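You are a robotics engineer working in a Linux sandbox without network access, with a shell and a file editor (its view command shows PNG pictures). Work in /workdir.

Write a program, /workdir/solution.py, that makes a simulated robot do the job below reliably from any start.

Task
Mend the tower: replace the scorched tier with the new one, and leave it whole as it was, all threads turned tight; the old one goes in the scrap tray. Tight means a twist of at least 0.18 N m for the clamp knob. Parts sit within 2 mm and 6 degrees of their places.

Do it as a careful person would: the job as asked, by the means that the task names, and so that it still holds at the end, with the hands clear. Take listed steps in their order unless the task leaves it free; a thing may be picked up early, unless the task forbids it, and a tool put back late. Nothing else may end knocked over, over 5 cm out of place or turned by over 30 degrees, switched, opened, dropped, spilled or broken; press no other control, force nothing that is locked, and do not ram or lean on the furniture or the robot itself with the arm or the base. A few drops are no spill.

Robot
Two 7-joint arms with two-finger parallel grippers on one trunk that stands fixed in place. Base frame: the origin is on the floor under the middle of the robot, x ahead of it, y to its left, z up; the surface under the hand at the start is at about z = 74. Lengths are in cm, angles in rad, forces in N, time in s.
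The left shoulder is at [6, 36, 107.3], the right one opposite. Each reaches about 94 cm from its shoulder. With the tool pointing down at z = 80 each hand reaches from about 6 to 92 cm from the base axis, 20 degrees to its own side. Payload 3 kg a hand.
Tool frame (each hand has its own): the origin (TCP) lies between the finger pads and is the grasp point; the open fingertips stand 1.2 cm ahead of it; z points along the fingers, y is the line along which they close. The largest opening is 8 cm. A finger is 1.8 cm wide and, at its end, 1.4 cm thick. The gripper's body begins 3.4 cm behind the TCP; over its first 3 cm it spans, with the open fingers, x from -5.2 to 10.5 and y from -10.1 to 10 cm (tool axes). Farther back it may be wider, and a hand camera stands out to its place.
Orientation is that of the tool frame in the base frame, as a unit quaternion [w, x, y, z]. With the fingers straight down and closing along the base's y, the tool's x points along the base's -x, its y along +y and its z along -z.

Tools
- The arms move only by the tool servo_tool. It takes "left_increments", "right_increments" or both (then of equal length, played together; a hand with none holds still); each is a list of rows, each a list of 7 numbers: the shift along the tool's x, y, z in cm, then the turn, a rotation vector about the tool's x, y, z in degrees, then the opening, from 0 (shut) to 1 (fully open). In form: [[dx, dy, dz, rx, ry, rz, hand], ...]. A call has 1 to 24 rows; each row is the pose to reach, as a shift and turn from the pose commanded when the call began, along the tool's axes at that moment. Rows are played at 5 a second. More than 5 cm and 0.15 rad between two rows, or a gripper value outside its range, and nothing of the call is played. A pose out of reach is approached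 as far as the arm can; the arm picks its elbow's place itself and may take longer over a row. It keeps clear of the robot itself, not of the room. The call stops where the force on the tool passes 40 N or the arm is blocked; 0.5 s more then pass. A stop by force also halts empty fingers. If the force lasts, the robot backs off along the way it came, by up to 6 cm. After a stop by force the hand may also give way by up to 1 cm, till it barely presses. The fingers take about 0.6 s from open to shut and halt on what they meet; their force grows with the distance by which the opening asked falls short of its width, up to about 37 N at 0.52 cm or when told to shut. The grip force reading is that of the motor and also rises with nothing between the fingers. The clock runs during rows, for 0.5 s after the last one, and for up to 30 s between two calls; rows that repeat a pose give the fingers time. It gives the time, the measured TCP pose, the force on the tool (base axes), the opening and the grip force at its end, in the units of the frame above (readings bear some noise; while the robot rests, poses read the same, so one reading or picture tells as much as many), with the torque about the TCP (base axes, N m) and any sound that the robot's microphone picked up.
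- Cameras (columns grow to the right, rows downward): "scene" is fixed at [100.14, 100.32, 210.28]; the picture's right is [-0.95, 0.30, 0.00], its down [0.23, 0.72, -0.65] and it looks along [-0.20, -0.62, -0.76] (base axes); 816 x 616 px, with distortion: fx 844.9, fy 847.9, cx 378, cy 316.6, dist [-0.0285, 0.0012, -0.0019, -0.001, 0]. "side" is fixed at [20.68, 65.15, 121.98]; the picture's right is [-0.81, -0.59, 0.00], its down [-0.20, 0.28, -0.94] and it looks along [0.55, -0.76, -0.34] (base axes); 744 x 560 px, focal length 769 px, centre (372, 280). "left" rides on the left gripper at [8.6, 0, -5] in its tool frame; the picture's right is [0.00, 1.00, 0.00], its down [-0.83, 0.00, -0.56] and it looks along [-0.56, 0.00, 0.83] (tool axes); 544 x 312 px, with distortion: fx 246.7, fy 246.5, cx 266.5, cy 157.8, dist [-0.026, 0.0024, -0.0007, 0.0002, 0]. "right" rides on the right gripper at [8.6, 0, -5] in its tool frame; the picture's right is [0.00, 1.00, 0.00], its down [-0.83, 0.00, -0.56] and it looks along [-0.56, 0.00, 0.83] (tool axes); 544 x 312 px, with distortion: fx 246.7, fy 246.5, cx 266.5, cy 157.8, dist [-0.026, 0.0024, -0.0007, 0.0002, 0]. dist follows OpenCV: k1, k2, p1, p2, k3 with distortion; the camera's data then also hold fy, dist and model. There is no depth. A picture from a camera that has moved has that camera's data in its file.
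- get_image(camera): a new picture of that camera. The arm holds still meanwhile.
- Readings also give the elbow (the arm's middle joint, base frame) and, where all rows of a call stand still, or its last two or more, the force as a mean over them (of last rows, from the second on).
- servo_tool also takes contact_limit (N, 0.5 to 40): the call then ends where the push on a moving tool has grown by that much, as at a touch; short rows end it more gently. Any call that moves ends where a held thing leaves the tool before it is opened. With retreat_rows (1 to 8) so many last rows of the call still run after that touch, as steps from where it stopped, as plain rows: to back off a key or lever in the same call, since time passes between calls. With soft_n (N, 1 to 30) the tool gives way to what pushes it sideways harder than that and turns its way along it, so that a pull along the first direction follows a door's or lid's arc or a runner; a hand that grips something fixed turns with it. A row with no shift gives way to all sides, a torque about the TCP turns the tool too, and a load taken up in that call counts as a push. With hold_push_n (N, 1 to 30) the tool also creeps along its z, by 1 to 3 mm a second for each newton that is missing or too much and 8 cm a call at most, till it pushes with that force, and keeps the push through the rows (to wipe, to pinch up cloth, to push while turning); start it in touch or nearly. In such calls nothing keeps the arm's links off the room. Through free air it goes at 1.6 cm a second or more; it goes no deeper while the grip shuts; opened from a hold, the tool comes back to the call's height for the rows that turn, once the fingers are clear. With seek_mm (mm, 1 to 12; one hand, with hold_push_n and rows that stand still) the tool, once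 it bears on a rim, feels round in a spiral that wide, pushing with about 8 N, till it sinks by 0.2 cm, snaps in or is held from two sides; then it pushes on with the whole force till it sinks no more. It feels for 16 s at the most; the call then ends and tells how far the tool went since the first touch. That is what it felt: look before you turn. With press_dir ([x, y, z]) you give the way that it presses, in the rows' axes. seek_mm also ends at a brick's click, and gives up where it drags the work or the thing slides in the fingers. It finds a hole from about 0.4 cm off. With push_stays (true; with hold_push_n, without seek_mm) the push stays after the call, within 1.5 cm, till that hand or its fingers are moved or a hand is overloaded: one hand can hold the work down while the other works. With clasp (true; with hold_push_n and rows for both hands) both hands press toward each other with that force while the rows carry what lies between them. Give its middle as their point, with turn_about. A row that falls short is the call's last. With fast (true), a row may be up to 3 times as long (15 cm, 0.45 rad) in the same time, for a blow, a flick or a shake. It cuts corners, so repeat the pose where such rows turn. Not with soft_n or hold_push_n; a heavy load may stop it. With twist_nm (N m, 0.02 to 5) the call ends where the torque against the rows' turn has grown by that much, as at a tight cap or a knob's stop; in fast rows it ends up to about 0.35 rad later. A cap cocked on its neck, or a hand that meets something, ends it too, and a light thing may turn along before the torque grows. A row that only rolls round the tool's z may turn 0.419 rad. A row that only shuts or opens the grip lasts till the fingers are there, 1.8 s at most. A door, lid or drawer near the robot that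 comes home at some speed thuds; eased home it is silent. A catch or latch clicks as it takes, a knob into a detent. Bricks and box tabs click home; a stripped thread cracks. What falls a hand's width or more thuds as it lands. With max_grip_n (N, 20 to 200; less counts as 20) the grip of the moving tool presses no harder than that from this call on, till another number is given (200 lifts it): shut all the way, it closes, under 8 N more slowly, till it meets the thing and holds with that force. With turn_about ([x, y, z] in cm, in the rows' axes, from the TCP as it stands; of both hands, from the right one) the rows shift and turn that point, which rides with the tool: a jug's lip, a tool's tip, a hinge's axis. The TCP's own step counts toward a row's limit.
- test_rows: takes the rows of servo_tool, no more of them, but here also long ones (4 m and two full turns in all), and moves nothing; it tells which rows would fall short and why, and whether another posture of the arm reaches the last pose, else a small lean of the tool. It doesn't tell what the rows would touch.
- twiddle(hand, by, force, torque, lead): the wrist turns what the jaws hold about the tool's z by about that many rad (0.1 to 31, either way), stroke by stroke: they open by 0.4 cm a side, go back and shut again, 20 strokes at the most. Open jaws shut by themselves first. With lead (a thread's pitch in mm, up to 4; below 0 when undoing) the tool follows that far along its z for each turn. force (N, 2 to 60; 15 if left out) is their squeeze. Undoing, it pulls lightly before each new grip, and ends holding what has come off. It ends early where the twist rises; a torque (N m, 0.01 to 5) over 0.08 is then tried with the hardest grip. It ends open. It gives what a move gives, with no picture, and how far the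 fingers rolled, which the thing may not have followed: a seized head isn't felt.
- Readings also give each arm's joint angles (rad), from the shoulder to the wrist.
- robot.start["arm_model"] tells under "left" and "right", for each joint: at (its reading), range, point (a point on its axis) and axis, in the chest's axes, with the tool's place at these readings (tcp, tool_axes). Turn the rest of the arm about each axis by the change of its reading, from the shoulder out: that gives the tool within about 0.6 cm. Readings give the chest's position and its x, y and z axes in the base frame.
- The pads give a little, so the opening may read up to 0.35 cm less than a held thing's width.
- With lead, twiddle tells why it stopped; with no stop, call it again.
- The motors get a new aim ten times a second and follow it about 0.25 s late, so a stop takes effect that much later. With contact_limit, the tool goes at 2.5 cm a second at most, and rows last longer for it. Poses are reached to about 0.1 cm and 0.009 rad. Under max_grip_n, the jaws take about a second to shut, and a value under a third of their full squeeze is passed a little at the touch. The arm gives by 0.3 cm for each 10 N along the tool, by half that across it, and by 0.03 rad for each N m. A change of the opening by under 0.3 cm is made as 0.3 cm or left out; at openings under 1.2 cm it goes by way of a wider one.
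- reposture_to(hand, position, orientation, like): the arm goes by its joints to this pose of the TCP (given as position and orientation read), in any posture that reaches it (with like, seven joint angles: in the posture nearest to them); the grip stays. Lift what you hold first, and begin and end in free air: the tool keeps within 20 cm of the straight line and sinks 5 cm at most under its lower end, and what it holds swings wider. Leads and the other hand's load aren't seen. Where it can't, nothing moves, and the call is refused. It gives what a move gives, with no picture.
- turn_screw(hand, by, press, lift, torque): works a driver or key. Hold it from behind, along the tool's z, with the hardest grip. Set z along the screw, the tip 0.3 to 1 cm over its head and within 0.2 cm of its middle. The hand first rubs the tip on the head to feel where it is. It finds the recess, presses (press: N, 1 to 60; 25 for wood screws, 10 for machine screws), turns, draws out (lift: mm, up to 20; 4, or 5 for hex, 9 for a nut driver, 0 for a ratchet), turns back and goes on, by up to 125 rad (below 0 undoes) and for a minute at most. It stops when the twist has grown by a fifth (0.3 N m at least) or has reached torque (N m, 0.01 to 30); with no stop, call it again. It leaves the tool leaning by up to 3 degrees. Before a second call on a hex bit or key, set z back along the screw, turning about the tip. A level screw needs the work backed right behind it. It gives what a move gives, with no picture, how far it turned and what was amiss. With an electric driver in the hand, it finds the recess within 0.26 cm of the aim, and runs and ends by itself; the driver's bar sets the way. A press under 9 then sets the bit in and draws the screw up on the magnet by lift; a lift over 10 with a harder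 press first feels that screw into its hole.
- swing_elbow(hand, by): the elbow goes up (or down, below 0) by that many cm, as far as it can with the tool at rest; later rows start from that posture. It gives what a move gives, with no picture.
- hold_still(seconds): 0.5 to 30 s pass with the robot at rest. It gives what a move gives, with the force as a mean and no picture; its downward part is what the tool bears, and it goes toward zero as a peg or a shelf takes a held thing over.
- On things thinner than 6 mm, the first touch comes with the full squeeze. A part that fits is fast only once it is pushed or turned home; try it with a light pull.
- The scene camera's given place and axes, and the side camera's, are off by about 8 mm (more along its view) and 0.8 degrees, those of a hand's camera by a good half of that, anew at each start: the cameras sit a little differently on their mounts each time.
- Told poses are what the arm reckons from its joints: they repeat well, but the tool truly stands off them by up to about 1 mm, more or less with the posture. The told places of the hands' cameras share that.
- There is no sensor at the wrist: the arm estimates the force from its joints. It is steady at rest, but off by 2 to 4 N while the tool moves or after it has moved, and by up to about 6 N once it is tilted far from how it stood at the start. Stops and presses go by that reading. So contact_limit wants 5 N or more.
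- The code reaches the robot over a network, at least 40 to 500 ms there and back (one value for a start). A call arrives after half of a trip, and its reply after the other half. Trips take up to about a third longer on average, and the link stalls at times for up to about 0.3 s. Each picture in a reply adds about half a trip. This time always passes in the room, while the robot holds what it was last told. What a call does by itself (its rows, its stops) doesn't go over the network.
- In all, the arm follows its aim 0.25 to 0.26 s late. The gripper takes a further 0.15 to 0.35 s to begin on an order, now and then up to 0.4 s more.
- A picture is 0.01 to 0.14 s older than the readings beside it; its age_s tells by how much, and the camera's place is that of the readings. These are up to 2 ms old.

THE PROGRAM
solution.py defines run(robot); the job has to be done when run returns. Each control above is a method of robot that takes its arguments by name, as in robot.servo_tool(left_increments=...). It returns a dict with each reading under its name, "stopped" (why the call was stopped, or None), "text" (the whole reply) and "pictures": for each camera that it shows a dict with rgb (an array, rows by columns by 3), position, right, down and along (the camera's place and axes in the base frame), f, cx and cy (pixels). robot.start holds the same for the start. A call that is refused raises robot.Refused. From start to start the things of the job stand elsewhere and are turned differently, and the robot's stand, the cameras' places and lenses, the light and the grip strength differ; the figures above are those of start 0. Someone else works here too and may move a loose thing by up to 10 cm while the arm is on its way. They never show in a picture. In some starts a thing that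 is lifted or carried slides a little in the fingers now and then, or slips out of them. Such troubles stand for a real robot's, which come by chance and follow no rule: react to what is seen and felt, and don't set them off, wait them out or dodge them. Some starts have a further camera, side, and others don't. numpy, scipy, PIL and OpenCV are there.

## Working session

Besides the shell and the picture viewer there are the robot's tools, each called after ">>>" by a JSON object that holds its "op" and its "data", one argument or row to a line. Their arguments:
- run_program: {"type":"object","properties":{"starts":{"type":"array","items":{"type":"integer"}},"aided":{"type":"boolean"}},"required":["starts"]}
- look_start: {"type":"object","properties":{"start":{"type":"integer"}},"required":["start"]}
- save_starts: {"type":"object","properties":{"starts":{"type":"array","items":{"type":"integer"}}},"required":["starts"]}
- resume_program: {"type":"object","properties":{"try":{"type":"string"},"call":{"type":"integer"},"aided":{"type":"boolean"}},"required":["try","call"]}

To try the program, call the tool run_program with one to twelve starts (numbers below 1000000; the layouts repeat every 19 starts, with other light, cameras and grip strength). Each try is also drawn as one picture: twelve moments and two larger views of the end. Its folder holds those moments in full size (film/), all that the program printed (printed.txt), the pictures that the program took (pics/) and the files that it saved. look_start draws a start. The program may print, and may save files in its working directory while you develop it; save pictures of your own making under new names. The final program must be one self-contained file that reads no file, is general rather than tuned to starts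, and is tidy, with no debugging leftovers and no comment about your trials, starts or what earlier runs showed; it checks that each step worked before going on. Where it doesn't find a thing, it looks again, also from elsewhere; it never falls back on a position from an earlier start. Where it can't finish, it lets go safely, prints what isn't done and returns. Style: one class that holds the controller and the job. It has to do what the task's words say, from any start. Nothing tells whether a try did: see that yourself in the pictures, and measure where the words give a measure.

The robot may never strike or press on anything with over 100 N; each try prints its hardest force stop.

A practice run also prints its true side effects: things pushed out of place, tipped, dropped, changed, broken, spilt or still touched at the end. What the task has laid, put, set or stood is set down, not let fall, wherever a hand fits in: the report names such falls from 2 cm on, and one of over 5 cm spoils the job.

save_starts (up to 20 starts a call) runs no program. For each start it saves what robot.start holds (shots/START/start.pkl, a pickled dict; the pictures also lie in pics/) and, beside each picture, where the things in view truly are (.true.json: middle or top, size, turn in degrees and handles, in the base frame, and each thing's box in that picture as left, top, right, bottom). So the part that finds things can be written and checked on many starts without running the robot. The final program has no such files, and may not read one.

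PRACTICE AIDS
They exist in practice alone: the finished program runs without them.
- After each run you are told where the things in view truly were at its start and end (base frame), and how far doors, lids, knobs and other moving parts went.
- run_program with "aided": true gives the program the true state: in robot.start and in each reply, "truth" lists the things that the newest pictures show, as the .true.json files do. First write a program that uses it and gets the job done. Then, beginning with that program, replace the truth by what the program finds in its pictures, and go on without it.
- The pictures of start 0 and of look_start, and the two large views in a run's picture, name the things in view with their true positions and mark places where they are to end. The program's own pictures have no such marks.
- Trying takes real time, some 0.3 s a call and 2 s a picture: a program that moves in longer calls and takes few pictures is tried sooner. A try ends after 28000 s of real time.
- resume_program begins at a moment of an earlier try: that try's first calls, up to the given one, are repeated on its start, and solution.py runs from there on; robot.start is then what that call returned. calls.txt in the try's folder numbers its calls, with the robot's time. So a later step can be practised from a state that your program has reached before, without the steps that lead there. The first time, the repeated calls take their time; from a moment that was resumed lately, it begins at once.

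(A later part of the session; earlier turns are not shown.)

```bash
cd /workdir && cat src/c_plan.py
```

```text
CELL, MAP_CORNER, MAP_SHAPE = 0.5, np.array([-10.0, -70.0]), (280, 280)
SPOTS = box(np.arange(46.0, 82, 3), np.arange(-33.0, 34, 3), [TABLE])
HEADINGS = np.arange(0.0, 360, 15)
ELBOW_LIMIT = -39.0
# The range of pitches at which the hand clears the table, with the tool this high above it.
FLATTEST, STEEPEST, LOWEST = 36.0, 125.0, 1.8
# The outline of the open hand, its camera and the wrist, in the tool's frame.
HAND = np.vstack([box((-1, 1), (-5.5, 5.5), [1.3]), box([0], (-6.5, 6.5), [-1.8]), box([0], [0], [-3.4]),
                  box((-1.9, 1.9), np.linspace(-10, 10, 7), (-3.4, -7, -10.5)),
                  box([-5.2], (-1.6, 1.6), (-4.4, -8.2)), box([9.6], (-1.2, 1.2), [-4.9]),
                  box([11.2], (-1.2, 1.2), [-6.9]), box([6], [0], [-7]), box((-2, 2), [9], [-13]),
                  *(outline(4.6, 4.6, z)[::5] for z in (-11, -15, -19, -27)),
                  *(outline(4.6, 4.6, z)[2::5] for z in (-11, -15, -23))])


def wrap(angle, period=360):
    return (angle + period / 2) % period - period / 2


def yaw_of(pose):
    """The heading of a part's faces, whichever way up it lies."""
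    axis = pose[:3, np.argmin(np.abs(pose[2, :2]) - (0.5, 0))]
    return np.degrees(np.arctan2(axis[1], axis[0]))


def toward(headings):
    return np.stack([np.cos(np.radians(headings)), np.sin(np.radians(headings)), 0 * headings], -1)


def tilt_of(pose, heading):
    """How far a part is tipped from upright toward the heading."""
    return np.degrees(np.arctan2(toward(heading) @ pose[:3, 2], pose[2, 2]))


def pose_of(stances):
    ahead, pitch = toward(stances[..., 3]), np.radians(stances[..., 4])
    x = ahead * np.sin(pitch)[..., None] + UP * np.cos(pitch)[..., None]
    z = ahead * np.cos(pitch)[..., None] - UP * np.sin(pitch)[..., None]
    poses = np.zeros((*pitch.shape, 4, 4))
    poses[..., :3, :], poses[..., 3, 3] = np.stack([x, np.cross(z, x), z, stances[..., :3]], -1), 1
    return poses


def stance_of(pose):
    angles = np.arctan2([pose[0, 1], -pose[2, 2]], [-pose[1, 1], pose[2, 0]])
    return np.r_[pose[:3, 3], np.degrees(angles)]


def shifted(stances, back=0.0, up=0.0):
    """The stances drawn back along the fingers, and raised."""
    shift = up * UP - back * pose_of(stances)[..., :3, 2]
    return np.concatenate([stances[..., :3] + shift, stances[..., 3:]], -1)


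def width_of(name):
    return 2.9 if name == "knob" else 5.37


def grasps_for(name, on_rod):
    """The grasps (pitch, height over the underside) that suit an upright part, with their drawbacks."""
    if name == "knob":
        return {(90, 2.0): 0.0, **({} if on_rod else {(105, 2.0): 2.0, (75, 2.0): 2.0})}
    if name in ("lid", "charger"):
        height = 1.5 if name == "lid" else 2.1
        return {(90, height): 0.0, (105, height + 0.15): 2.0, (75, height + 0.15): 2.0}
    return {(30, 2.7): 0.0, (40, 2.9): 1.0, **({} if on_rod else {(90, 2.7): 0.0, (110, 2.7): 0.5, (70, 2.7): 0.5})}


def grasp_stances(grasp, points, headings):
    """The stances that hold a part, standing at each point, from each heading."""
    pitch, height = grasp
    stances = np.zeros((len(points), len(headings), 5)) + (0, 0, height, 0, pitch)
    stances[..., :3] += points[:, None] - 1.0 * (pitch < 45) * toward(headings)
    stances[..., 3] = headings
    return stances


def righting_grasps(name, pose):
    """Stances that hold a fallen part, each with the tilt at which it can be set down and its drawback."""
    model, headings, found = model_of(name), yaw_of(pose) + HEADINGS, []
    centre, corners = apply(pose, model.centre), apply(pose, model.corners)
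    across = np.abs(toward(headings + 90) @ pose[:3, :3])
    askew = np.degrees(np.arcsin(across[:, 2]) if name == "knob" else np.arccos(across[:, :2].max(1).clip(0, 1)))
    for k, tilt, share in product(np.flatnonzero(askew < askew.min() + 10), (0, 90, -90, 180), np.linspace(0, 1, 5)):
        swing = wrap(tilt - tilt_of(pose, headings[k]))
        if abs(swing) < 105:
            swing = np.clip(swing, FLATTEST - STEEPEST, STEEPEST - FLATTEST)
            pitch = FLATTEST - min(swing, 0) + share * (STEEPEST - FLATTEST - abs(swing))
            later_up = UP * np.cos(np.radians(swing)) - toward(headings[k]) * np.sin(np.radians(swing))
            point = centre + max(corners[:, 2].min() + LOWEST - centre[2], 0) * UP
            point += max(LOWEST - ((point - corners) @ later_up).max(), 0) * later_up
            stance = np.r_[point, headings[k], pitch]
            depth = -apply(np.linalg.inv(pose_of(stance)), corners)[:, 2].min()
            found.append((shifted(stance, max(depth - 2.8, 0)), tilt, abs(tilt) / 9 + askew[k] / 5 + abs(share - 0.5)))
    return found


def posture(hand, poses):
    """How strained the arm is at these poses, its last joint's angle and points under its forearm."""
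    along = poses[..., :3, 2]
    wrist = flange = poses[..., :3, 3] - 20.7 * along
    for _ in range(4):
        reach, out = np.linalg.norm(wrist - hand.shoulder, axis=-1), unit(wrist - hand.shoulder)
        bow = np.arccos(np.clip((reach ** 2 + 39.3 ** 2 - 32.7 ** 2) / (2 * 39.3 * reach), -1, 1)) + 0.21
        forearm = out * np.cos(bow)[..., None] + unit(out * out[..., 2:] - UP) * np.sin(bow)[..., None]
        hinge = unit(np.cross(forearm, along))
        crank = np.cross(along, hinge)
        wrist = flange - 8.8 * crank
    bend = np.degrees(np.arccos(np.clip((forearm * along).sum(-1), -1, 1)))
    twist = np.degrees(np.arccos(np.clip((hinge * unit(np.cross(UP, out))).sum(-1), -1, 1)))
    roll = np.degrees(np.arctan2(-(crank * poses[..., :3, 1]).sum(-1), -(crank * poses[..., :3, 0]).sum(-1)))
    roll = wrap(hand.side * roll + 45) - 45
    excess = np.maximum([(reach - 63) / 8.7, (32 - reach) / 8, (bend - 110) / 45, (twist - 100) / 50,
                         (np.abs(roll + 45) - 125) / 32], 0)
    strain = np.where(excess.max(0) > 1, np.inf, 4 * (excess ** 3).sum(0) + np.clip((32 - bend) / 6, 0, 3))
    arm = wrist[..., None, :] - np.array([[0], [0], [0], [10], [20]]) * forearm[..., None, :]
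    return strain, roll, arm + np.array([[0, 0, -6.5], [5, 0, -4], [-5, 0, -4], [0, 0, -7], [0, 0, -8]])


def forward(hand, angles):
    """The tool's pose, and each joint's point and axis, at these joint angles."""
    pose, step, points, axes = np.eye(4), np.eye(4), [], []
    turns = Rotation.from_rotvec(hand.axes * (angles - hand.zero)[:, None]).as_matrix()
    for point, axis, turn in zip(hand.points, hand.axes, turns):
        points.append(apply(pose, point))
        axes.append(pose[:3, :3] @ axis)
        step[:3] = np.c_[turn, point - turn @ point]
        pose = pose @ step
    return pose @ hand.tool, np.array(points), np.array(axes)


def solve(hand, start, goal, skew=None):
    """The joint angles that reach a pose close by, as the arm would choose them or with this third angle.

    Gives None where that takes a leap, a joint to its end or the elbow toward the wall.
    """
    angles, free, elbow = start.copy(), np.ones(7), None
    if skew is not None:
        angles[2], free[2] = skew, 0
    for _ in range(8):
        pose, points, axes = forward(hand, angles)
        miss = np.r_[(goal[:3, 3] - pose[:3, 3]) / 30, Rotation.from_matrix(goal[:3, :3] @ pose[:3, :3].T).as_rotvec()]
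        elbow = points[3, 1] if elbow is None else elbow
        if np.abs(miss).max() < 0.003:
            room = [np.abs(hand.ranges - values[:, None]).min(1) for values in (start, angles)]
            sound = (np.abs(angles - start).max() < 0.5 and points[3, 1] > min(ELBOW_LIMIT, elbow - 0.01)
                     and ((angles > hand.ranges[:, 0]) & (angles < hand.ranges[:, 1])
                          & (room[1] > np.minimum(room[0] - 1e-3, 0.1))).all())
            return angles if sound else None
        slopes = np.c_[np.cross(axes, pose[:3, 3] - points) / 30, axes].T * free
        angles = angles + slopes.T @ np.linalg.solve(slopes @ slopes.T + 3e-4 * np.eye(6), miss)
    return None


def reposed(hand, angles, skew):
    """Joint angles for the same pose with the third near this skew, as far as the tool stays put on the way."""
    start, pose = angles, forward(hand, angles)[0]
    for third in np.linspace(angles[2], skew, 5)[1:]:
        better = solve(hand, angles, pose, third)
        if better is None or np.abs(forward(hand, (start + better) / 2)[0] - pose).max() > 0.7:
            break
        angles = better
    return angles


def legs(hand, stances, free=True):
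    """The stances in legs, each with the posture to take up first; none if the arm cannot follow them.

    In free air the elbow is set right whenever it has strayed, or would come to be in the way.
    """
    angles, found = hand.angles, [(None, [])]
    for pose, stance in zip(pose_of(stances), stances):
        skews = (None,) if not free else (0, None, 0.4, -0.4) if abs(angles[2]) > 0.4 else (None, 0, 0.4, -0.4)
        for skew in skews:
            before = angles if skew is None else reposed(hand, angles, skew)
            if (skew is None or abs(before[2] - angles[2]) > 0.15) and (after := solve(hand, before, pose)) is not None:
                break
        else:
            return []
        if skew is not None:
            found.append((before, []))
        found[-1][1].append(stance)
        angles = after
    return found


def middle_heading(hand, points, pitch=90):
    """The heading in the middle of those that the wrist can turn through at these points."""
    way = points[..., :2] - hand.shoulder[:2]
    return np.degrees(np.arctan2(way[..., 1], way[..., 0])) + 180 - hand.side * 0.75 * (min(pitch, 90) - 30)


def cells_of(points):
    return np.clip(((points[..., :2] - MAP_CORNER) / CELL).round().astype(np.int32), 0, np.array(MAP_SHAPE) - 1)


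def terrain(things, margin):
    """A map of how high things reach on the table, each grown by the margin."""
    heights = np.full(MAP_SHAPE, TABLE, np.float32)
    for thing in things:
        for corners in thing.model.pieces if thing.name != "leaflet" else ():
            corners, layer = apply(thing.pose, corners), np.zeros(MAP_SHAPE, np.float32)
            cv2.fillConvexPoly(layer, cv2.convexHull(cells_of(corners)[:, ::-1].copy()), corners[:, 2].max() + margin / 2)
            heights = np.maximum(heights, layer)
    size = 2 * round(margin / CELL) + 1
    heights = cv2.dilate(heights, cv2.getStructuringElement(cv2.MORPH_ELLIPSE, (size, size)))
    cells = np.dstack([*np.indices(MAP_SHAPE) * CELL + MAP_CORNER[:, None, None], 0 * heights])
    for thing in things:
        if thing.name == "leaflet":
            x, y, _ = apply(np.linalg.inv(thing.pose), cells).transpose(2, 0, 1) + margin - 0.8
            heights = np.maximum(heights, TABLE + np.clip(1.86 * x, 0, 28) * (y > -22 - 3 * thing.error))
    # The work place ends at a wall on the right and at the neighbour's things on the left.
    return np.maximum(heights, np.select([cells[..., 1] < -47 + margin, cells[..., 1] > 48 - margin], [200, TABLE + 8]))


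def hand_points(poses, extra=np.zeros((0, 3))):
    return np.r_[HAND, extra] @ poses[..., :3, :3].swapaxes(-1, -2) + poses[..., None, :3, 3]


def ground(heights, points):
    cells = cells_of(points)
    return heights[cells[..., 0], cells[..., 1]]


def effort(hand, stances, maps, lift=0.0):
    """What speaks against coming in along the fingers to these stances, and lifting from there."""
    poses = pose_of(stances)
    cost, _, arm = posture(hand, poses)
    cost = np.maximum(cost, posture(hand, pose_of(shifted(stances, up=lift)))[0])
    good, crowding = np.isfinite(cost), 0.0
    points = np.concatenate([hand_points(poses[good]), arm[good]], -2)
    for back in (0, 3.5, 7, 10.5):
        swept = points - back * poses[good][:, None, :3, 2]
        for heights, weight in zip(maps, (40.0, 1.5, 0.3)):
            floor = ground(heights, swept)
            crowding = np.maximum(crowding, weight * np.minimum((floor - swept[..., 2]).max(-1), 4))
    cost[good] += np.where(crowding < 30, crowding, np.inf)
    return cost


def routes(hand, start, goal, heights, load_points):
    """Paths of stances from the start to the goal over the terrain, the best first."""
    found, carrying = [], len(load_points) > 0
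    for winding, plumb, tuck in product((0, -360, 360), (0, 1, 2)[:1 if carrying else 3], (0, 9, -9)):
        change = goal - start
        change[3] = wrap(change[3]) + winding
        if abs(change[3]) > 330:
            continue
        length = np.linalg.norm(change[:2]) + 0.3 * np.abs(change[3:]).sum() + 15 * plumb + abs(tuck)
        t = np.linspace(0, 1, int(length / 1.5) + 3)
        middle, path = np.clip(np.minimum(t, 1 - t) / 0.25, 0, 1), start + t[:, None] * change
        if plumb:
            path[:, 3] = start[3] + np.clip(0.5 + plumb * (t - 0.5), 0, 1) * change[3]
            path[:, 4] += middle * (90 - path[:, 4])
        path[:, :2] += tuck * middle[:, None] * unit(hand.shoulder[:2] - path[:, :2])
        if carrying:
            path[:, 2] = min(start[2], goal[2])
        points = hand_points(pose_of(path), load_points)
        run = np.r_[0, np.linalg.norm(np.diff(points[:, :, :2], axis=0), axis=2).max(1).cumsum()]
        floor = np.maximum(ground(heights, points), TABLE + 1.5)
        if not carrying:
            floor[np.minimum(run, run[-1] - run) > 6] += 2
            floor[np.minimum(run, run[-1] - run) > 9] = floor[np.minimum(run, run[-1] - run) > 9].clip(TABLE + 17)
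        need = path[:, 2] + np.maximum((floor - points[..., 2]).max(1), 0)
        need[[0, -1]] = np.maximum(need[[0, -1]], (start[2], goal[2]))
        path[:, 2] = (ndimage.maximum_filter1d(need, 3) - 1.2 * np.abs(run[:, None] - run)).max(1)
        path = np.vstack([start, path, start + change])
        strain = posture(hand, pose_of(path[2:-2]))[0]
        if path[:, 2].max() < 140:
            found.append((length + 5 * strain.clip(0, 40).max() + 100 * np.isinf(strain).mean(), path))
    return [path for _, path in sorted(found, key=lambda item: item[0])]


def resample(path, shift, turn):
    """Stances along the path, no more than shift cm and turn degrees apart, easing in and out."""
    steps = np.diff(path, axis=0)
    sizes = np.maximum(np.linalg.norm(steps[:, :3], axis=1) / shift, np.linalg.norm(steps[:, 3:], axis=1) / turn)
    marks = np.r_[0, np.cumsum(sizes + 1e-9)]
    paces = np.ones(int(marks[-1]) + 2) if marks[-1] > 2 else np.ones(int(np.ceil(marks[-1])))
    paces[[0, -1]] = 0.5
    stops = np.cumsum(paces) / paces.sum() * marks[-1]
    return np.stack([np.interp(stops, marks, column) for column in path.T], -1)
```

```bash
cd /workdir && sed -n 1,400p src/d_job.py
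```

```text
STROKE = 252.0
PITCH = 0.1
PARKED = {"left": (44, 42, 118, 110, 90), "right": (52, -33, 116, -105, 90)}
OVERVIEWS = ((46, 14, 112, 180, 90), (60, 20, 108, 120, 90), (60, 0, 106, 180, 90), (48, 4, 104, 250, 90),
             (44, 26, 102, 180, 90))


class Mishap(Exception):
    """A step went wrong in a way that looking again and trying anew may mend."""


class Thing:
    """A loose part, the tray, the leaflet, or the foot with the parts on its rod; and where it was last seen."""

    def __init__(self, parts, pose=None, error=0.3):
        self.name, self.parts, self.pose, self.error, self.slack = parts[0], parts, pose, error, RESTING
        self.loose, self.least = self.name not in ("foot", "tray", "leaflet"), 15 if self.name == "knob" else 30

    @property
    def model(self):
        return model_of(*self.parts)

    def seat(self, level=-1):
        """The pose of the part at this level, or of the topmost."""
        return self.pose @ frame(height_of(self.parts[:level]) * UP)

    def centre(self):
        """The middle of the topmost part."""
        return apply(self.seat(), model_of(self.parts[-1]).centre)

    def standing(self):
        return self.slack is RESTING and self.pose[2, 2] > 0.99 and self.pose[2, 3] < TABLE + 0.6

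    def turn_from(self, heading):
        """How far its faces are turned from this heading."""
        return 0.0 if self.parts[-1] == "knob" else wrap(yaw_of(self.pose) - heading, 90)


def make_hand(start, name):
    """One arm: its build, its camera's mount as far as it is known, and what it is doing."""
    arm = start["arm_model"][name]
    points = np.add(start["chest position"], [*arm["point"], arm["tcp"]])
    tool = frame(points[-1], Rotation.from_matrix(np.transpose(arm["tool_axes"])).as_rotvec(degrees=True))
    return SimpleNamespace(name=name, side=np.sign(points[0, 1]), shoulder=points[0], points=points[:-1], tool=tool,
                           axes=unit(np.array(arm["axis"])), zero=np.array(arm["at"]), ranges=np.array(arm["range"]),
                           mount=np.eye(4), doubt=0.4, grip=1.0, load=None, inside=False)


class Mender:
    """Controls both arms and does the job, moving one part at a time."""

    def __init__(self, robot):
        self.robot = robot
        self.hands = [make_hand(robot.start, name) for name in ("left", "right")]
        self.tower, self.tray = Thing(("foot", "scorched", *MENDED[2:])), Thing(("tray",))
        self.things, self.missing = [], [self.tower, self.tray, Thing(("new",)), Thing(("leaflet",))]
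        self.shunned, self.tight = [], False
        self.note(robot.start)

    # Moving

    def note(self, reply):
        for hand in self.hands:
            hand.pose = frame(reply[f"{hand.name}_position"])
            hand.pose[:3, :3] = Rotation.from_quat(np.roll(reply[f"{hand.name}_orientation"], -1)).as_matrix()
            hand.stance, hand.opening = stance_of(hand.pose), reply[f"{hand.name}_opening"]
            hand.force, hand.angles = (np.array(reply[f"{hand.name}_{key}"]) for key in ("ft_force", "joint angles"))
        return reply["stopped"] or ""

    def play(self, hand, rows, **limits):
        """Play the rows; gives why they were stopped, if they were."""
        stopped = self.note(self.robot.servo_tool(**{f"{hand.name}_increments": np.array(rows).tolist()}, **limits))
        if hand.load and ("left the tool" in stopped or hand.opening < width_of(hand.load) - 0.5):
            dropped = Thing((hand.load,), frame((*self.sole(hand)[:2], TABLE), hand.stance[3] * UP))
            hand.load = None
            self.lose(dropped, f"slipped out of the {hand.name} hand")
        return stopped

    def rows_to(self, hand, stances):
        steps = np.linalg.inv(hand.pose) @ pose_of(np.asarray(stances))
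        turns = Rotation.from_matrix(steps[:, :3, :3]).as_rotvec(degrees=True)
        return np.c_[steps[:, :3, 3], turns, np.full(len(steps), hand.grip)]

    def paced(self, hand, stances, pace=None):
        """The stance for each row on the way from where the hand is through these stances."""
        path = np.vstack([hand.stance, stances])
        path[:, 3] = np.unwrap(path[:, 3], period=360)
        return resample(path, pace or (2.5 if hand.load else 4.2), 7.0)

    def follow(self, hand, stances, pace=None, **limits):
        stances = self.paced(hand, stances, pace)
        for first in range(0, len(stances), 24):
            stopped = self.play(hand, self.rows_to(hand, stances[first:first + 24]), **limits)
            if stopped or self.miss(hand, stances[first:first + 24][-1]) > 1.5:
                break
        return stopped

    def miss(self, hand, stance):
        return np.linalg.norm(hand.stance[:3] - stance[:3]) + 0.15 * np.abs(wrap(hand.stance[3:] - stance[3:])).sum()

    def shun(self, hand, stance, trouble):
        """Give the stance up, and keep away from it in later plans."""
        self.shunned.append((hand, stance))
        raise Mishap(f"the {hand.name} hand {trouble}")

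    def check_reach(self, hand, *stances):
        if not legs(hand, self.paced(hand, stances), free=False):
            self.shun(hand, stances[0], "cannot reach in that way")

    def repose(self, hand, angles):
        """Take up the posture, with the tool where it is."""
        orientation = np.roll(Rotation.from_matrix(hand.pose[:3, :3]).as_quat(), 1)
        self.note(self.robot.reposture_to(hand=hand.name, position=hand.pose[:3, 3].tolist(),
                                          orientation=orientation.tolist(), like=angles.tolist()))

    def set_grip(self, hand, width):
        if abs(hand.grip - width / 8) > 0.01:
            hand.grip = width / 8
            self.play(hand, [[0, 0, 0, 0, 0, 0, hand.grip]])

    def load_points(self, hand):
        if not hand.load:
            return np.zeros((0, 3))
        corners = model_of(hand.load).corners
        return apply(hand.hold, box(*np.linspace(corners.min(0), corners.max(0), 3).T))

    def travel(self, hand, goal):
        """Take the hand through free air to the stance."""
        if self.miss(hand, goal) < 0.5:
            return
        paths = routes(hand, hand.stance, goal, terrain(self.obstacles(), 1.5), self.load_points(hand))
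        for angles, leg in next(filter(None, (legs(hand, self.paced(hand, path[1:])) for path in paths)), []):
            if angles is not None:
                self.repose(hand, angles)
            if leg and (self.follow(hand, leg) or self.miss(hand, leg[-1]) > 1.5):
                break
        if self.miss(hand, goal) > 1.5:
            self.shun(hand, goal, "did not get where it was going")

    def settle(self, hand, stance, **limits):
        """Go straight to the stance, and make good what the arm falls short of it."""
        for _ in range(3):
            self.follow(hand, [stance], **limits)
            if self.miss(hand, stance) < 0.15:
                break
        if self.miss(hand, stance) > 0.6:
            self.shun(hand, stance, "was held up on its way in")

    def entry(self, hand, stance):
        """Where the hand begins to come in along its fingers to the stance."""
        entries = np.array([shifted(stance, back) for back in (10.5, 8.0, 6.0, 4.5)])
        return entries[np.argmin(posture(hand, pose_of(entries))[0].clip(0, 9) + (0, 1.5, 3, 4.5))]

    def clearance(self, points):
        """How far a part with these corners has to rise to be clear of the table, or of the rod."""
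        on_rod = np.linalg.norm(points[:, :2].mean(0) - self.tower.pose[:2, 3]) < 2.5
        return max(TABLE + (ROD_TIP + 1.3 if on_rod else 3.0) - points[:, 2].min(), 1.0)

    def back_off(self, hand):
        """Get the hand, and what it holds, out from among the parts."""
        if hand.inside and hand.load:
            goal = shifted(hand.stance, up=self.clearance(apply(hand.pose, self.load_points(hand))))
            self.follow(hand, [goal], pace=1.2)
            if self.miss(hand, goal) > 0.9:
                raise Mishap(f"the {hand.load} part does not come up")
        elif hand.inside:
            self.set_grip(hand, min(hand.opening + 1.8, 8.0))
            self.follow(hand, [self.entry(hand, hand.stance)], pace=2.5)
        hand.inside = False

    def park(self, hand):
        self.travel(hand, np.array(PARKED[hand.name], float))

    def make_room(self, hand):
        self.park(self.hands[hand is self.hands[0]])

    # Seeing

    def named(self, name):
        return next((thing for thing in self.things if thing.name == name), None)

    def obstacles(self, *without):
        return [thing for thing in self.things + self.missing if thing.pose is not None and thing not in without]

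    def scene(self, without=None):
        return [(thing.model, thing.pose) for thing in self.things if thing is not without]

    def lose(self, thing, how):
        """Note that the thing has to be looked for; a loose part may lie anyhow now."""
        self.things = [other for other in self.things if other is not thing]
        self.missing.append(thing)
        thing.slack = LEANING if thing.loose else RESTING
        raise Mishap(f"the {thing.name} part {how}")

    def blinds(self, hand, pose):
        """What the hand hides from its own camera."""
        fingers = [(finger_model(), pose @ frame(turn=turn * UP) @ frame((0, hand.opening / 2, 0))) for turn in (0, 180)]
        return fingers + ([(model_of(hand.load), pose @ hand.hold)] if hand.load else [])

    def view(self, hand, reply=None):
        picture = (reply or self.robot.get_image(camera=hand.name))["pictures"][hand.name]
        hand.view = make_view(picture, hand.mount, hand.doubt, self.blinds(hand, hand.pose))
        hand.lens = np.linalg.inv(hand.pose) @ hand.view.pose
        return hand.view

    def look(self, hand):
        """Take a picture and bring all that it shows up to date; gives each thing's fit."""
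        view = self.view(hand)
        if hand.load:
            self.check_hold(hand, view)
        return {thing: self.refresh(view, thing) for thing in self.things}

    def refresh(self, view, thing):
        found = fit([view], thing.model, thing.pose, self.scene(thing), thing.slack)
        if found.count >= thing.least and found.support < 0.55 and thing.slack is RESTING and thing.name != "leaflet":
            found = self.seek([view], thing, 13) or found
        thing.error = min(thing.error + 0.01, max(thing.error, 0.2))
        shift = np.linalg.norm(found.pose[:3, 3] - thing.pose[:3, 3])
        if trusted(found, thing.least) and (found.error < thing.error or shift > 2 * found.error + 0.05):
            thing.pose, thing.error = found.pose, found.error
        return found

    def watch(self, hand, thing, limit):
        """Look, and make sure that the thing has not moved by more than the limit; gives whether it was seen well."""
        before, yaw = thing.centre(), yaw_of(thing.pose)
        found = self.look(hand)[thing]
        if found.count >= thing.least and found.support < 0.3:
            self.lose(thing, "is no longer where it was")
        if np.linalg.norm(thing.centre() - before) > limit or abs(thing.turn_from(yaw)) > 10:
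            raise Mishap(f"the {thing.name} part has been moved")
        return trusted(found, thing.least) and found.error < 0.35 + 3 * hand.doubt

    def places_for(self, thing, radius):
        """Where the thing may be: on the table, and if it has fallen, on other things or on the rod."""
        places = GRID[30 if thing.name == "leaflet" else 0:].reshape(-1, 3)
        if thing.pose is not None:
            places = places[np.linalg.norm(places[:, :2] - thing.pose[:2, 3], axis=1) < radius]
        places = places[ground(terrain([other for other in self.things if other.name == "leaflet" and other is not thing], 0),
                               places) == TABLE]
        if thing.slack is RESTING:
            return places
        places[:, 2] = ground(terrain([other for other in self.things if other is not self.tray], 0), places)
        return np.r_[places, apply(self.tower.pose, box([0], [0], np.arange(height_of(self.tower.parts), ROD_TIP)))]

    def seek(self, views, thing, radius=np.inf):
        """The best fit of the thing in the views, within the radius of where it was; None if none is good."""
        model, scene, places = thing.model, self.scene(thing), self.places_for(thing, radius)
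        turns = {"leaflet": range(-12, 13, 3), "tray": range(0, 180, 10), "knob": [0]}.get(thing.name, range(0, 90, 10))
        lies, starts = [[frame(turn=turn * UP) for turn in turns]], []
        if thing.slack is LEANING:
            lies += [[pose @ resting(model, 180) for pose in lies[0]],
                     [frame(turn=turn * UP) @ resting(model, 90) for turn in HEADINGS]]
            starts = [thing.pose, self.tower.seat(len(self.tower.parts)) @ frame(THREAD * (thing.name == "knob") * UP)]
        for view in views:
            clear = unexplained(view, scene)
            starts += [pose for poses in lies for pose in likely_poses(view, clear, model, poses, places)]
        fits = [fit(views, model, pose, scene, slack) for pose in starts for slack in {RESTING, thing.slack}]
        least = 110 if thing is self.tray else 15 if thing.name == "knob" else 60
        return max((found for found in fits if trusted(found, least) and self.has_room(thing, found.pose)),
                   key=merit, default=None)

    def has_room(self, thing, pose):
        """Whether the thing, posed so, would be clear of the table and of the other parts."""
        corners = apply(pose, thing.model.corners)
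        others = [other for other in self.things if other not in (thing, self.tray) and other.name != "leaflet"]
        return corners[:, 2].min() > TABLE - 0.6 and np.mean(corners[:, 2] > ground(terrain(others, 0), corners) - 0.9) > 0.7

    def identify(self, views):
        """Find in one camera's views what is missing."""
        for thing in list(self.missing):
            if found := self.seek(views, thing):
                self.missing.remove(thing)
                thing.pose, thing.error, thing.slack = found.pose, found.error, found.slack
                if thing.loose and self.tower in self.things and self.seated(thing):
                    self.tower.parts += thing.parts
                else:
                    self.things.append(thing)

    def seated(self, thing):
        """Whether the part sits in the next place on the rod."""
        x, y, z = apply(np.linalg.inv(self.tower.seat(len(self.tower.parts))), thing.pose[:3, 3])
        return (np.hypot(x, y) < 0.6 and -0.3 < z < 0.3 + THREAD * (thing.name == "knob") and thing.pose[2, 2] > 0.98
                and abs(thing.turn_from(yaw_of(self.tower.pose))) < 8)

    def lookouts(self, thing):
        """Hands and groups of stances from which to look for the thing: over where it was, then farther off."""
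        hands = [hand for hand in self.hands if hand.load] or self.hands
        if thing.pose is not None:
            point = np.r_[thing.centre()[:2], TABLE + 20]
            for back, hand in product((0, 9), sorted(hands, key=lambda hand: np.linalg.norm(hand.pose[:3, 3] - point))):
                above = point + back * (unit(hand.shoulder - point) + 0.5 * UP)
                stances = np.array([np.r_[above, middle_heading(hand, above) + turn, 90] for turn in (100, 0, -100)])
                yield hand, stances[np.isfinite(posture(hand, pose_of(stances))[0])]
        for stance, hand in product(OVERVIEWS, hands):
            yield hand, [np.multiply(stance, (1, hand.side, 1, hand.side, 1.0))]

    def survey(self, thing):
        """Look for the thing from one place after another."""
        for hand, stances in self.lookouts(thing):
            if len(stances) and self.attempt(self.make_room, hand):
                views = [self.view(hand) for stance in stances if self.attempt(self.travel, hand, stance)]
                self.identify(views)
            if thing not in self.missing:
                return
        if thing.name != "leaflet":
            raise Mishap(f"the {thing.name} part is nowhere to be seen")
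        self.missing.remove(thing)

    def outlooks(self, hand, thing, stance):
        """Stances near this one and turned like it that show the thing, the best first."""
        shifts = box((-5, 0, 5, 9.5, 15, 20), (-9, -4.5, 0, 4.5, 9), (2, 5.5, 10.5, 15))
        shifts = shifts @ [-toward(stance[3]), toward(stance[3] + 90), UP]
        stances = np.vstack([self.entry(hand, stance), stance + np.pad(shifts, ((0, 0), (0, 2)))])
        poses = pose_of(stances)
        strain, _, arm = posture(hand, poses)
        points = np.concatenate([hand_points(poses, self.load_points(hand)), arm], -2)
        clear = (points[..., 2] > np.maximum(ground(terrain(self.obstacles(), 1.5), points), TABLE + 1)).all(1)
        points, normals, _ = (values[:80] for values in thing.model.skin)
        points, normals, worth = apply(thing.pose, points), normals @ thing.pose[:3, :3].T, {}
        for k in np.flatnonzero(clear & np.isfinite(strain)):
            camera = SimpleNamespace(**{**vars(hand.view), "pose": poses[k] @ hand.lens})
            sights = points - camera.pose[:3, 3]
            distances, facing = np.linalg.norm(sights, axis=1), (sights * normals).sum(1) < 0
            depths, _ = cast(self.scene(thing) + self.blinds(hand, poses[k]), camera.pose[:3, 3], unit(sights))
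            share = (in_picture(camera, project(camera, points), 10) & (depths > distances))[facing].mean()
            if share > 0.25:
                worth[k] = (min(share, 0.8) - 0.01 * distances.mean() - 0.03 * strain[k]
                            - 0.012 * np.linalg.norm(stances[k] - stances[0]))
        return stances[sorted(worth, key=worth.get, reverse=True)]

    def inspect(self, hand, thing, stance):
        """Look at the thing from near the stance, and from elsewhere till it is seen well."""
        tried = []
        for outlook in self.outlooks(hand, thing, stance):
            if len(tried) < 3 and all(np.linalg.norm(outlook - other) > 6 for other in tried):
                tried.append(outlook)
                self.travel(hand, outlook)
                thing.error = max(thing.error, 0.5)
                if self.watch(hand, thing, 1.0 + 5 * hand.doubt):
                    return hand.view
        self.shunned.append((hand, stance))
        self.lose(thing, "cannot be made out")

    def calibrate(self, hand, thing):
        """Find how the camera sits on its mount, from three sides of the thing."""
        top = np.r_[thing.centre()[:2], apply(thing.seat(), model_of(thing.parts[-1]).corners)[:, 2].max()]
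        views = [self.inspect(hand, thing, np.r_[top, middle_heading(hand, top) + turn, 90]) for turn in (100, 0, -100)]
        found = fit(views, thing.model, thing.pose, self.scene(thing), thing.slack)
        if not trusted(found):
            self.lose(thing, "looks different from each side")
        hand.mount, hand.lens, hand.doubt = hand.mount @ found.mount, hand.lens @ found.mount, 0.03
        thing.pose, thing.error = found.pose, found.error

    def check_hold(self, hand, view):
        """See whether the load has slid in the fingers."""
        bare = SimpleNamespace(**{**vars(view), "blinds": view.blinds[:2]})
        model, fits = model_of(hand.load), []
        for x, z, tilt in [(0, 0, 0), *product((-0.7, 0.7), (-0.7, 0.7), (-8, 8))]:
            start = hand.pose @ frame((x, 0, z), (0, tilt, 0)) @ hand.hold
            fits.append(fit([bare], model, start, self.scene(), HELD, hand.pose[:3, :3]))
            if fits[0].support > 0.65:
                break
        found = max(fits, key=merit)
        if found.count >= 25 and found.support > 0.85:
            hold = np.linalg.inv(hand.pose) @ found.pose
            slid = frame(turn=(0, wrap(tilt_of(hold, 0) - tilt_of(hand.hold, 0)), 0)) @ hand.hold
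            slid[[0, 2], 3] = hold[[0, 2], 3]
            if np.abs(apply(slid, model.corners) - apply(hand.hold, model.corners)).max() > 0.4:
                hand.hold, view.blinds = slid, [*bare.blinds, (model, found.pose)]
        elif found.count >= 60 and found.support < 0.45 and hand.tries:
            hand.tries = 0
            raise Mishap(f"the {hand.load} part has turned in the fingers")

    # Planning

    def maps(self, *without):
        return [terrain(self.obstacles(*without), margin) for margin in (0.5, 1.5, 3.5)]

    def cost(self, hand, stances, maps, lift=3.0):
        """What speaks against working at these stances, mishaps so far included."""
        return effort(hand, stances, maps, lift) + sum(
            8 * (np.abs(wrap(stances - stance)) < (12, 12, 16, 20, 8)).all(-1) for other, stance in self.shunned if other is hand)

    def ways(self, name):
        return list(product(self.hands, grasps_for(name, False)))

    def efforts(self, name, points, headings, maps, on_rod=False):
        """For each way (hand, grasp), point and heading: the cost of working there and the wrist's winding."""
        ways, grasps = self.ways(name), grasps_for(name, on_rod)
        costs = np.full((len(ways), len(points), len(headings)), np.inf)
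        windings, lift = np.zeros(costs.shape), max(TABLE + ROD_TIP + 1.5 - points[0, 2], 2.0) if on_rod else 3.0
        for k, (hand, grasp) in enumerate(ways):
            if grasp in grasps:
                costs[k] = grasps[grasp] + self.cost(hand, grasp_stances(grasp, points, headings), maps, lift)
                middle = middle_heading(hand, points, grasp[0])[:, None]
                windings[k] = wrap(headings - middle) + wrap(middle - 180)
        return costs, windings
```

```bash
cd /workdir && sed -n 400,760p src/d_job.py
```

```text
    def site(self, name, thing, *without):
        """The point, headings, costs and windings for this part: at its level on the rod, in the tray, or as it stands."""
        pose = thing.seat(MENDED.index(name) if name in MENDED else 1) if thing is self.tower else thing.pose
        point, headings, extra = pose[:3, 3], HEADINGS if name == "knob" else yaw_of(pose) + 90.0 * np.arange(4), 0.0
        if thing is self.tray:
            point, headings = apply(pose, 0.4 * UP), yaw_of(pose) + HEADINGS
            extra = 4 * np.abs(toward(HEADINGS)[:, 0]) + [[0 if grasp[0] > 60 else np.inf] for _, grasp in self.ways(name)]
        costs, windings = self.efforts(name, point[None], headings, self.maps(thing, *without), thing is self.tower)
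        return SimpleNamespace(point=point, headings=headings, costs=costs[:, 0] + extra, windings=windings[:, 0])

    def free_spots(self, name, *without):
        """Free spots on the table for this part, and how much each is in the way of the hands' further work."""
        radius, things = 0.65 * width_of(name), self.obstacles(*without)
        spots = SPOTS[ground(terrain(things, radius + 3), SPOTS) == TABLE]
        costs = np.zeros(len(spots))
        for thing in things:
            if thing.name != "leaflet":
                part = thing.name if thing.loose else "new"
                site = self.site(part, thing, *without)
                way, heading = np.unravel_index(site.costs.argmin(), site.costs.shape)
                stance = grasp_stances(self.ways(part)[way][1], site.point[None], site.headings)[0, heading]
                lane = np.vstack([hand_points(pose_of(shifted(stance, back))) for back in (0, 3.5, 7, 10.5)])
                lane = lane[lane[:, 2] < TABLE + RISE[name] + 2.5]
                gaps = np.linalg.norm(spots[:, None, :2] - lane[:, :2], axis=2).min(1, initial=99)
                costs += (6 if thing.loose else 15) * (gaps < radius + 2.5)
        return spots, costs

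    def plan(self, name, source, *without):
        """The best way to bring the part from the source to where it belongs, by way of a spot on the table if need be.

        Gives the way, the heading to take it from, the tower or tray (None for a spot), and the point and
        heading to put it at.
        """
        ways, goal = self.ways(name), self.tray if name == "scorched" else self.tower
        target = self.site(name, goal, *without)
        stiffness = np.array([0.5 if grasp[0] > 60 else 1.5 for _, grasp in ways])

        def turning(site, windings):
            turn = (site.windings[:, None, None] - windings[..., None]) / 90
            return site.costs[:, None, None] + stiffness[:, None, None, None] * turn ** 2

        direct = turning(source, target.windings[:, None])[:, 0] + target.costs[..., None]
        best = direct.min() if goal is self.tray or self.tower.parts == MENDED[:MENDED.index(name)] else np.inf
        if best > 6:
            spots, hindrances = self.free_spots(name, *without)
            costs, windings = self.efforts(name, spots, HEADINGS, self.maps(*without))
            first, second = turning(source, windings), (turning(target, windings).min(-1) + costs).min(0)
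            second = np.tile(second.reshape(len(spots), 4, -1).min(1), 4)
            detours = 0.04 * sum(np.linalg.norm(spots - site.point, axis=1) for site in (source, target))
            totals = 5 + first.min(-1) + costs + second + (hindrances + detours)[:, None]
            if totals.min() < best:
                way, spot, heading = np.unravel_index(totals.argmin(), totals.shape)
                return ways[way], source.headings[first[way, spot, heading].argmin()], None, spots[spot], HEADINGS[heading]
        if np.isinf(best):
            raise Mishap(f"there is no way to move the {name} part")
        way, last, first = np.unravel_index(direct.argmin(), direct.shape)
        return ways[way], source.headings[first], goal, target.point, target.headings[last]

    # Handling

    def close_in(self, hand, thing, stance):
        """Bring the open fingers to the stance at the thing's topmost part, following it as it is seen better."""
        centre, yaw = thing.centre(), yaw_of(thing.pose)

        def aim():
            return stance_of(frame(thing.centre(), thing.turn_from(yaw) * UP) @ frame(-centre) @ pose_of(stance))

        self.make_room(hand)
        self.set_grip(hand, 8.0)
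        if hand.doubt > 0.1:
            self.calibrate(hand, thing)
        self.inspect(hand, thing, aim())
        self.travel(hand, self.entry(hand, aim()))
        self.check_reach(hand, aim(), shifted(aim(), up=self.clearance(apply(thing.seat(), model_of(thing.parts[-1]).corners))))
        hand.inside = True
        self.follow(hand, [shifted(aim(), 4.5)], pace=2.5)
        self.watch(hand, thing, 0.7)
        self.settle(hand, aim(), contact_limit=12)

    def pick(self, hand, thing, stance, tilt=0):
        """Take the thing's topmost part and lift it clear, to be set down at this tilt."""
        name, model = thing.parts[-1], model_of(thing.parts[-1])
        self.close_in(hand, thing, stance)
        height = hand.stance[2]
        if name == "knob" and thing is self.tower:
            self.unscrew(hand)
        self.set_grip(hand, width_of(name) - 0.75)
        if abs(hand.opening - width_of(name)) > 0.3:
            self.shun(hand, stance, f"did not close on the {name} part")
        centre, heading = thing.centre() + (hand.stance[2] - height) * UP, hand.stance[3]
        pose = frame(centre, heading * UP) @ frame(turn=(0, tilt_of(thing.pose, heading), 0)) @ frame(-model.centre)
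        hand.hold = np.linalg.inv(pose_of(hand.stance)) @ pose
        hand.hold[1, 3] = 0.0
        hand.load, hand.rest, hand.tries = name, resting(model, tilt), 3 * thing.standing()
        if thing is self.tower:
            thing.parts, self.tight = thing.parts[:-1], False
        else:
            self.things.remove(thing)
        self.back_off(hand)
        self.look(hand)

    def sole(self, hand):
        """The middle of the side of the load that it is to rest on."""
        return (hand.pose @ hand.hold @ np.linalg.inv(hand.rest))[:3, 3]

    def placing(self, hand, point, heading):
        """The stance that rests the load on the point."""
        sole = hand.hold @ np.linalg.inv(hand.rest)
        stance = np.r_[0, 0, 0, heading, np.degrees(np.arctan2(-sole[2, 2], sole[0, 2]))]
        stance[:3] = point - pose_of(stance)[:3, :3] @ sole[:3, 3]
        return stance

    def lower(self, hand, level):
        """Let the load down till it touches, a little past this level at most; gives the gap that is left."""
        for _ in range(2):
            self.follow(hand, [shifted(hand.stance, up=level - 0.12 - self.sole(hand)[2])], pace=0.5, contact_limit=7)
            if self.sole(hand)[2] < level + 0.15:
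                break
        return self.sole(hand)[2] - level

    def set_down(self, hand, point, heading, tray=None):
        """Rest the load on the table, or in the tray."""
        if tray:
            self.inspect(hand, tray, self.placing(hand, point, heading))
            point = apply(tray.pose, 0.4 * UP)
        hover = self.placing(hand, point + (4.0 if tray else 2.5) * UP, heading)
        self.travel(hand, hover)
        self.watch(hand, tray, 0.8) if tray else self.look(hand)
        hand.inside = True
        self.follow(hand, [self.placing(hand, point + 1.8 * UP, heading)], pace=1.2)
        if self.lower(hand, point[2]) > (0.45 if hand.tries else 1.6):
            self.shun(hand, hand.stance, "met something as it came down")
        thing = Thing((hand.load,), frame(point, hand.stance[3] * UP) @ hand.rest)
        hand.load = None
        self.things.append(thing)
        self.back_off(hand)
        self.watch(hand, thing, np.inf)

    def put_aside(self, hand):
        """Set the load down on the handiest spot; if on its side, with its top toward the robot."""
        spots, hindrances = self.free_spots(hand.load)
        stances = np.pad(spots, ((0, 0), (0, 2)))[:, None] + [self.placing(hand, 0, heading) for heading in HEADINGS]
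        costs = (self.cost(hand, stances, self.maps()) + (wrap(HEADINGS - hand.stance[3]) / 90) ** 2
                 + 5 * hand.rest[0, 2] * toward(HEADINGS)[:, 0]
                 + (hindrances + 0.06 * np.linalg.norm(spots - self.sole(hand), axis=1)
                    + 0.06 * np.abs(hand.rest[2, 2] - 1) * np.abs(spots[:, 0] - 58))[:, None])
        spot, heading = np.unravel_index(costs.argmin(), costs.shape)
        if np.isinf(costs.min()):
            raise Mishap(f"there is no place for the {hand.load} part")
        self.set_down(hand, spots[spot], HEADINGS[heading])

    def thread_on(self, hand, heading):
        """Slide the load down the rod onto its seat."""
        tower, knob = self.tower, hand.load == "knob"

        def aim(height):
            face = heading + (0 if knob else wrap(yaw_of(tower.pose) - heading, 90))
            return self.placing(hand, apply(tower.pose, height * UP), face)

        level = height_of(tower.parts) + THREAD * knob
        self.inspect(hand, tower, aim(level))
        self.travel(hand, aim(ROD_TIP + 2.0))
        self.watch(hand, tower, 0.5)
        self.check_reach(hand, aim(level))
        hand.inside = True
        self.settle(hand, aim(ROD_TIP + 0.5))
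        for attempt in range(6):
            gap = self.lower(hand, TABLE + level)
            if gap < 0.25:
                break
            if gap < 0.9 and attempt % 2 and not knob:
                self.nest(hand)
            else:
                self.feel_in(hand, 4.0 if gap > ROD_TIP - level - 0.9 else 2.5)
        if not -0.35 < gap < 0.25 or np.linalg.norm(self.sole(hand)[:2] - tower.pose[:2, 3]) > 0.8:
            hand.tries = 0
            raise Mishap(f"the {hand.load} part does not go down the rod")
        tower.parts, hand.load = (*tower.parts, hand.load), None
        self.back_off(hand)
        self.watch(hand, tower, np.inf)

    def feel_in(self, hand, width):
        """Press down lightly and feel round for the hole."""
        self.play(hand, [[0, 0, 0, 0, 0, 0, hand.grip]] * 2, hold_push_n=8, seek_mm=width,
                  press_dir=(-hand.pose[2, :3]).tolist())

    def nest(self, hand):
        """Turn the load to and fro about the rod, so that it drops over the boss below it."""
        point = self.sole(hand) - 0.15 * UP
        self.follow(hand, [self.placing(hand, point, hand.stance[3] + turn) for turn in (5, -5, 0)], contact_limit=15)

    def stroke(self, hand, turn, squeeze, press=0.0):
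        """Turn the knob clockwise by this many degrees, bearing down by press, and go back with open fingers."""
        turns, hand.grip = np.linspace(0, turn, 12), 0.48
        rows = [[0, 0, press + PITCH * angle / 360, 0, 0, angle, (width_of("knob") - squeeze) / 8] for angle in turns]
        back = [[0, 0, PITCH * turn / 360, 0, 0, angle, hand.grip] for angle in turns[::-1]]
        if press:
            self.set_grip(hand, width_of("knob") - squeeze)
            hand.grip = 0.48
        if self.play(hand, rows + back):
            raise Mishap("the hand was stopped as it turned the knob")

    def unscrew(self, hand):
        """Undo the knob till a light pull lifts it."""
        self.set_grip(hand, 3.85)
        for count in range(1, 17):
            self.stroke(hand, -STROKE, 0.55 if count == 1 else 0.3)
            if count * STROKE / 360 * PITCH > THREAD:
                self.set_grip(hand, 2.2)
                stance, force = hand.stance, hand.force[2]
                if not self.follow(hand, [shifted(stance, up=0.7)], pace=0.1, contact_limit=7) and hand.force[2] > force - 8:
                    return
                self.follow(hand, [stance])
                self.set_grip(hand, 3.85)
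        raise Mishap("the knob does not come off")

    def knob_gap(self, hand, stance):
        """Look how high the knob stands over the lid."""
        tower = self.tower
        view = self.inspect(hand, tower, stance)
        below = [(model_of(*tower.parts[:-1]), tower.pose), *self.scene(tower)]
        found = fit([view], model_of("knob"), tower.seat() @ frame(0.3 * UP), below, (0.1, 0.1, 0.5, 0.1, 0.1, 3.0))
        if found.count >= 10 and found.support >= 0.55:
            return found.pose[2, 3] - tower.seat()[2, 3]
        knob, tower.parts = Thing(("knob",), tower.seat()), tower.parts[:-1]
        self.lose(knob, "is not on the rod")

    def tighten(self):
        """Run the knob down its thread till the twist rises, and give it a last firm turn."""
        site = self.site("knob", self.tower)
        hand, grasp = self.ways("knob")[site.costs.min(1).argmin()]
        stance = np.r_[site.point + grasp[1] * UP, middle_heading(hand, site.point) + STROKE / 2, 90]
        self.make_room(hand)
        gap = np.clip(self.knob_gap(hand, stance), 0, THREAD)
        self.close_in(hand, self.tower, np.r_[self.tower.seat()[:3, 3] + (grasp[1] + gap) * UP, stance[3:]])
        self.set_grip(hand, 3.85)
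        for _ in range(int(gap / PITCH * 360 / STROKE)):
            self.stroke(hand, STROKE, 0.25)
        self.follow(hand, [hand.stance - (0, 0, 0, 50, 0)])
        stops = 0
        for torque in (0.26, 0.26, 0.26, 0.24, 0.22, 0.22):
            reply = self.robot.twiddle(hand=hand.name, by=8.0, force=20, torque=torque, lead=10 * PITCH)
            stops, hand.grip = stops + 1 if "twist" in self.note(reply) else 0, hand.opening / 8
            if stops == 2:
                self.settle(hand, np.r_[hand.stance[:2], site.point[2] + grasp[1], hand.stance[3], 90])
                self.stroke(hand, 45, 0.75, press=0.3)
                break
        self.back_off(hand)
        self.tight = self.knob_gap(hand, shifted(hand.stance, -8)) < 0.2 and stops == 2
        if not self.tight:
            raise Mishap("the knob is not tight yet")

    # The job

    def scrapped(self):
        tier = self.named("scorched")
        return bool(tier) and self.tray in self.things and all(
            np.abs(apply(np.linalg.inv(self.tray.pose), tier.centre())) < (5.0, 3.5, 3.6))

    def fetch(self, thing):
        """Pick up a standing part, or the topmost one of the tower."""
        name, without = thing.parts[-1], [thing] if thing.loose else []
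        source = self.site(name, thing)
        (hand, grasp), heading, *_ = self.plan(name, source, *without)
        if name == "knob" and thing is self.tower:
            heading = middle_heading(hand, source.point) - STROKE / 2
        hand.grasp = grasp
        self.pick(hand, thing, grasp_stances(grasp, thing.seat()[None, :3, 3], np.array([heading]))[0, 0])

    def fetch_fallen(self, thing):
        """Pick up a part that has fallen, so that it can be stood upright or at least laid more handily."""
        stances, tilts, drawbacks = map(np.array, zip(*righting_grasps(thing.name, thing.pose)))
        lift = self.clearance(apply(thing.pose, thing.model.corners))
        costs = drawbacks + [self.cost(hand, stances, self.maps(thing), lift) for hand in self.hands]
        hand, best = np.unravel_index(costs.argmin(), costs.shape)
        if np.isinf(costs.min()):
            self.lose(thing, "lies out of the hands' reach")
        self.pick(self.hands[hand], thing, stances[best], tilts[best])

    def deliver(self, hand):
        """Bring what the hand holds to where it belongs, or to a spot on the way there."""
        if hand.tries <= 1:
            hand.tries = 0
            return self.put_aside(hand)
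        hand.tries -= 1
        point, ways = self.sole(hand), self.ways(hand.load)
        middle = middle_heading(hand, point, hand.grasp[0])
        source = SimpleNamespace(point=point, headings=hand.stance[3:4],
                                 costs=np.array([[0 if way[0] is hand and way[1] == hand.grasp else np.inf] for way in ways]),
                                 windings=np.full((len(ways), 1), wrap(hand.stance[3] - middle) + wrap(middle - 180)))
        _, _, goal, point, heading = self.plan(hand.load, source)
        if goal is self.tower:
            self.thread_on(hand, heading)
        else:
            self.set_down(hand, point, heading, goal)

    def step(self):
        """Do the next thing that the job needs."""
        for hand in self.hands:
            self.back_off(hand)
        parts, laden = self.tower.parts, [hand for hand in self.hands if hand.load]
        fallen = [thing for thing in self.things
                  if not thing.standing() and not (thing.name == "scorched" and self.scrapped())]
        if self.missing:
            self.survey(self.missing[0])
        elif laden:
            self.deliver(laden[0])
        elif fallen:
            self.fetch_fallen(fallen[0])
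        elif parts != MENDED[:len(parts)]:
            self.fetch(self.tower)
        elif not self.scrapped():
            self.fetch(self.named("scorched"))
        elif parts != MENDED:
            self.fetch(self.named(MENDED[len(parts)]))
        else:
            self.tighten()

    def undone(self):
        """What is left of the job."""
        checks = {"the scorched tier is not in the tray": self.scrapped(),
                  "the tower is not put together with the new tier": self.tower.parts == MENDED,
                  "the knob is not tight": self.tight}
        return [words for words, done in checks.items() if not done]

    def attempt(self, action, *arguments):
        """Do the action; gives whether it went without a mishap."""
        try:
            action(*arguments)
            return True
        except (Mishap, self.robot.Refused) as mishap:
            print(f"Mishap: {mishap}.")
            return False

    def let_go(self, hand):
        """Put down what the hand holds, and take it clear."""
        self.back_off(hand)
        if hand.load:
            hand.tries = 0
            self.put_aside(hand)
        self.park(hand)

    def work(self):
        for hand in self.hands:
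            self.identify([self.view(hand, self.robot.start)])
        steps = setbacks = 0
        while self.undone() and steps < 90 and setbacks < 7:
            steps, setbacks = steps + 1, 0 if self.attempt(self.step) else setbacks + 1
        for hand in sorted(self.hands, key=lambda hand: hand.stance[2]):
            any(self.attempt(self.let_go, hand) for _ in range(4))
        print(f"Not done: {'; '.join(self.undone())}." if self.undone() else "The tower is mended.")


def run(robot):
    Mender(robot).work()
```

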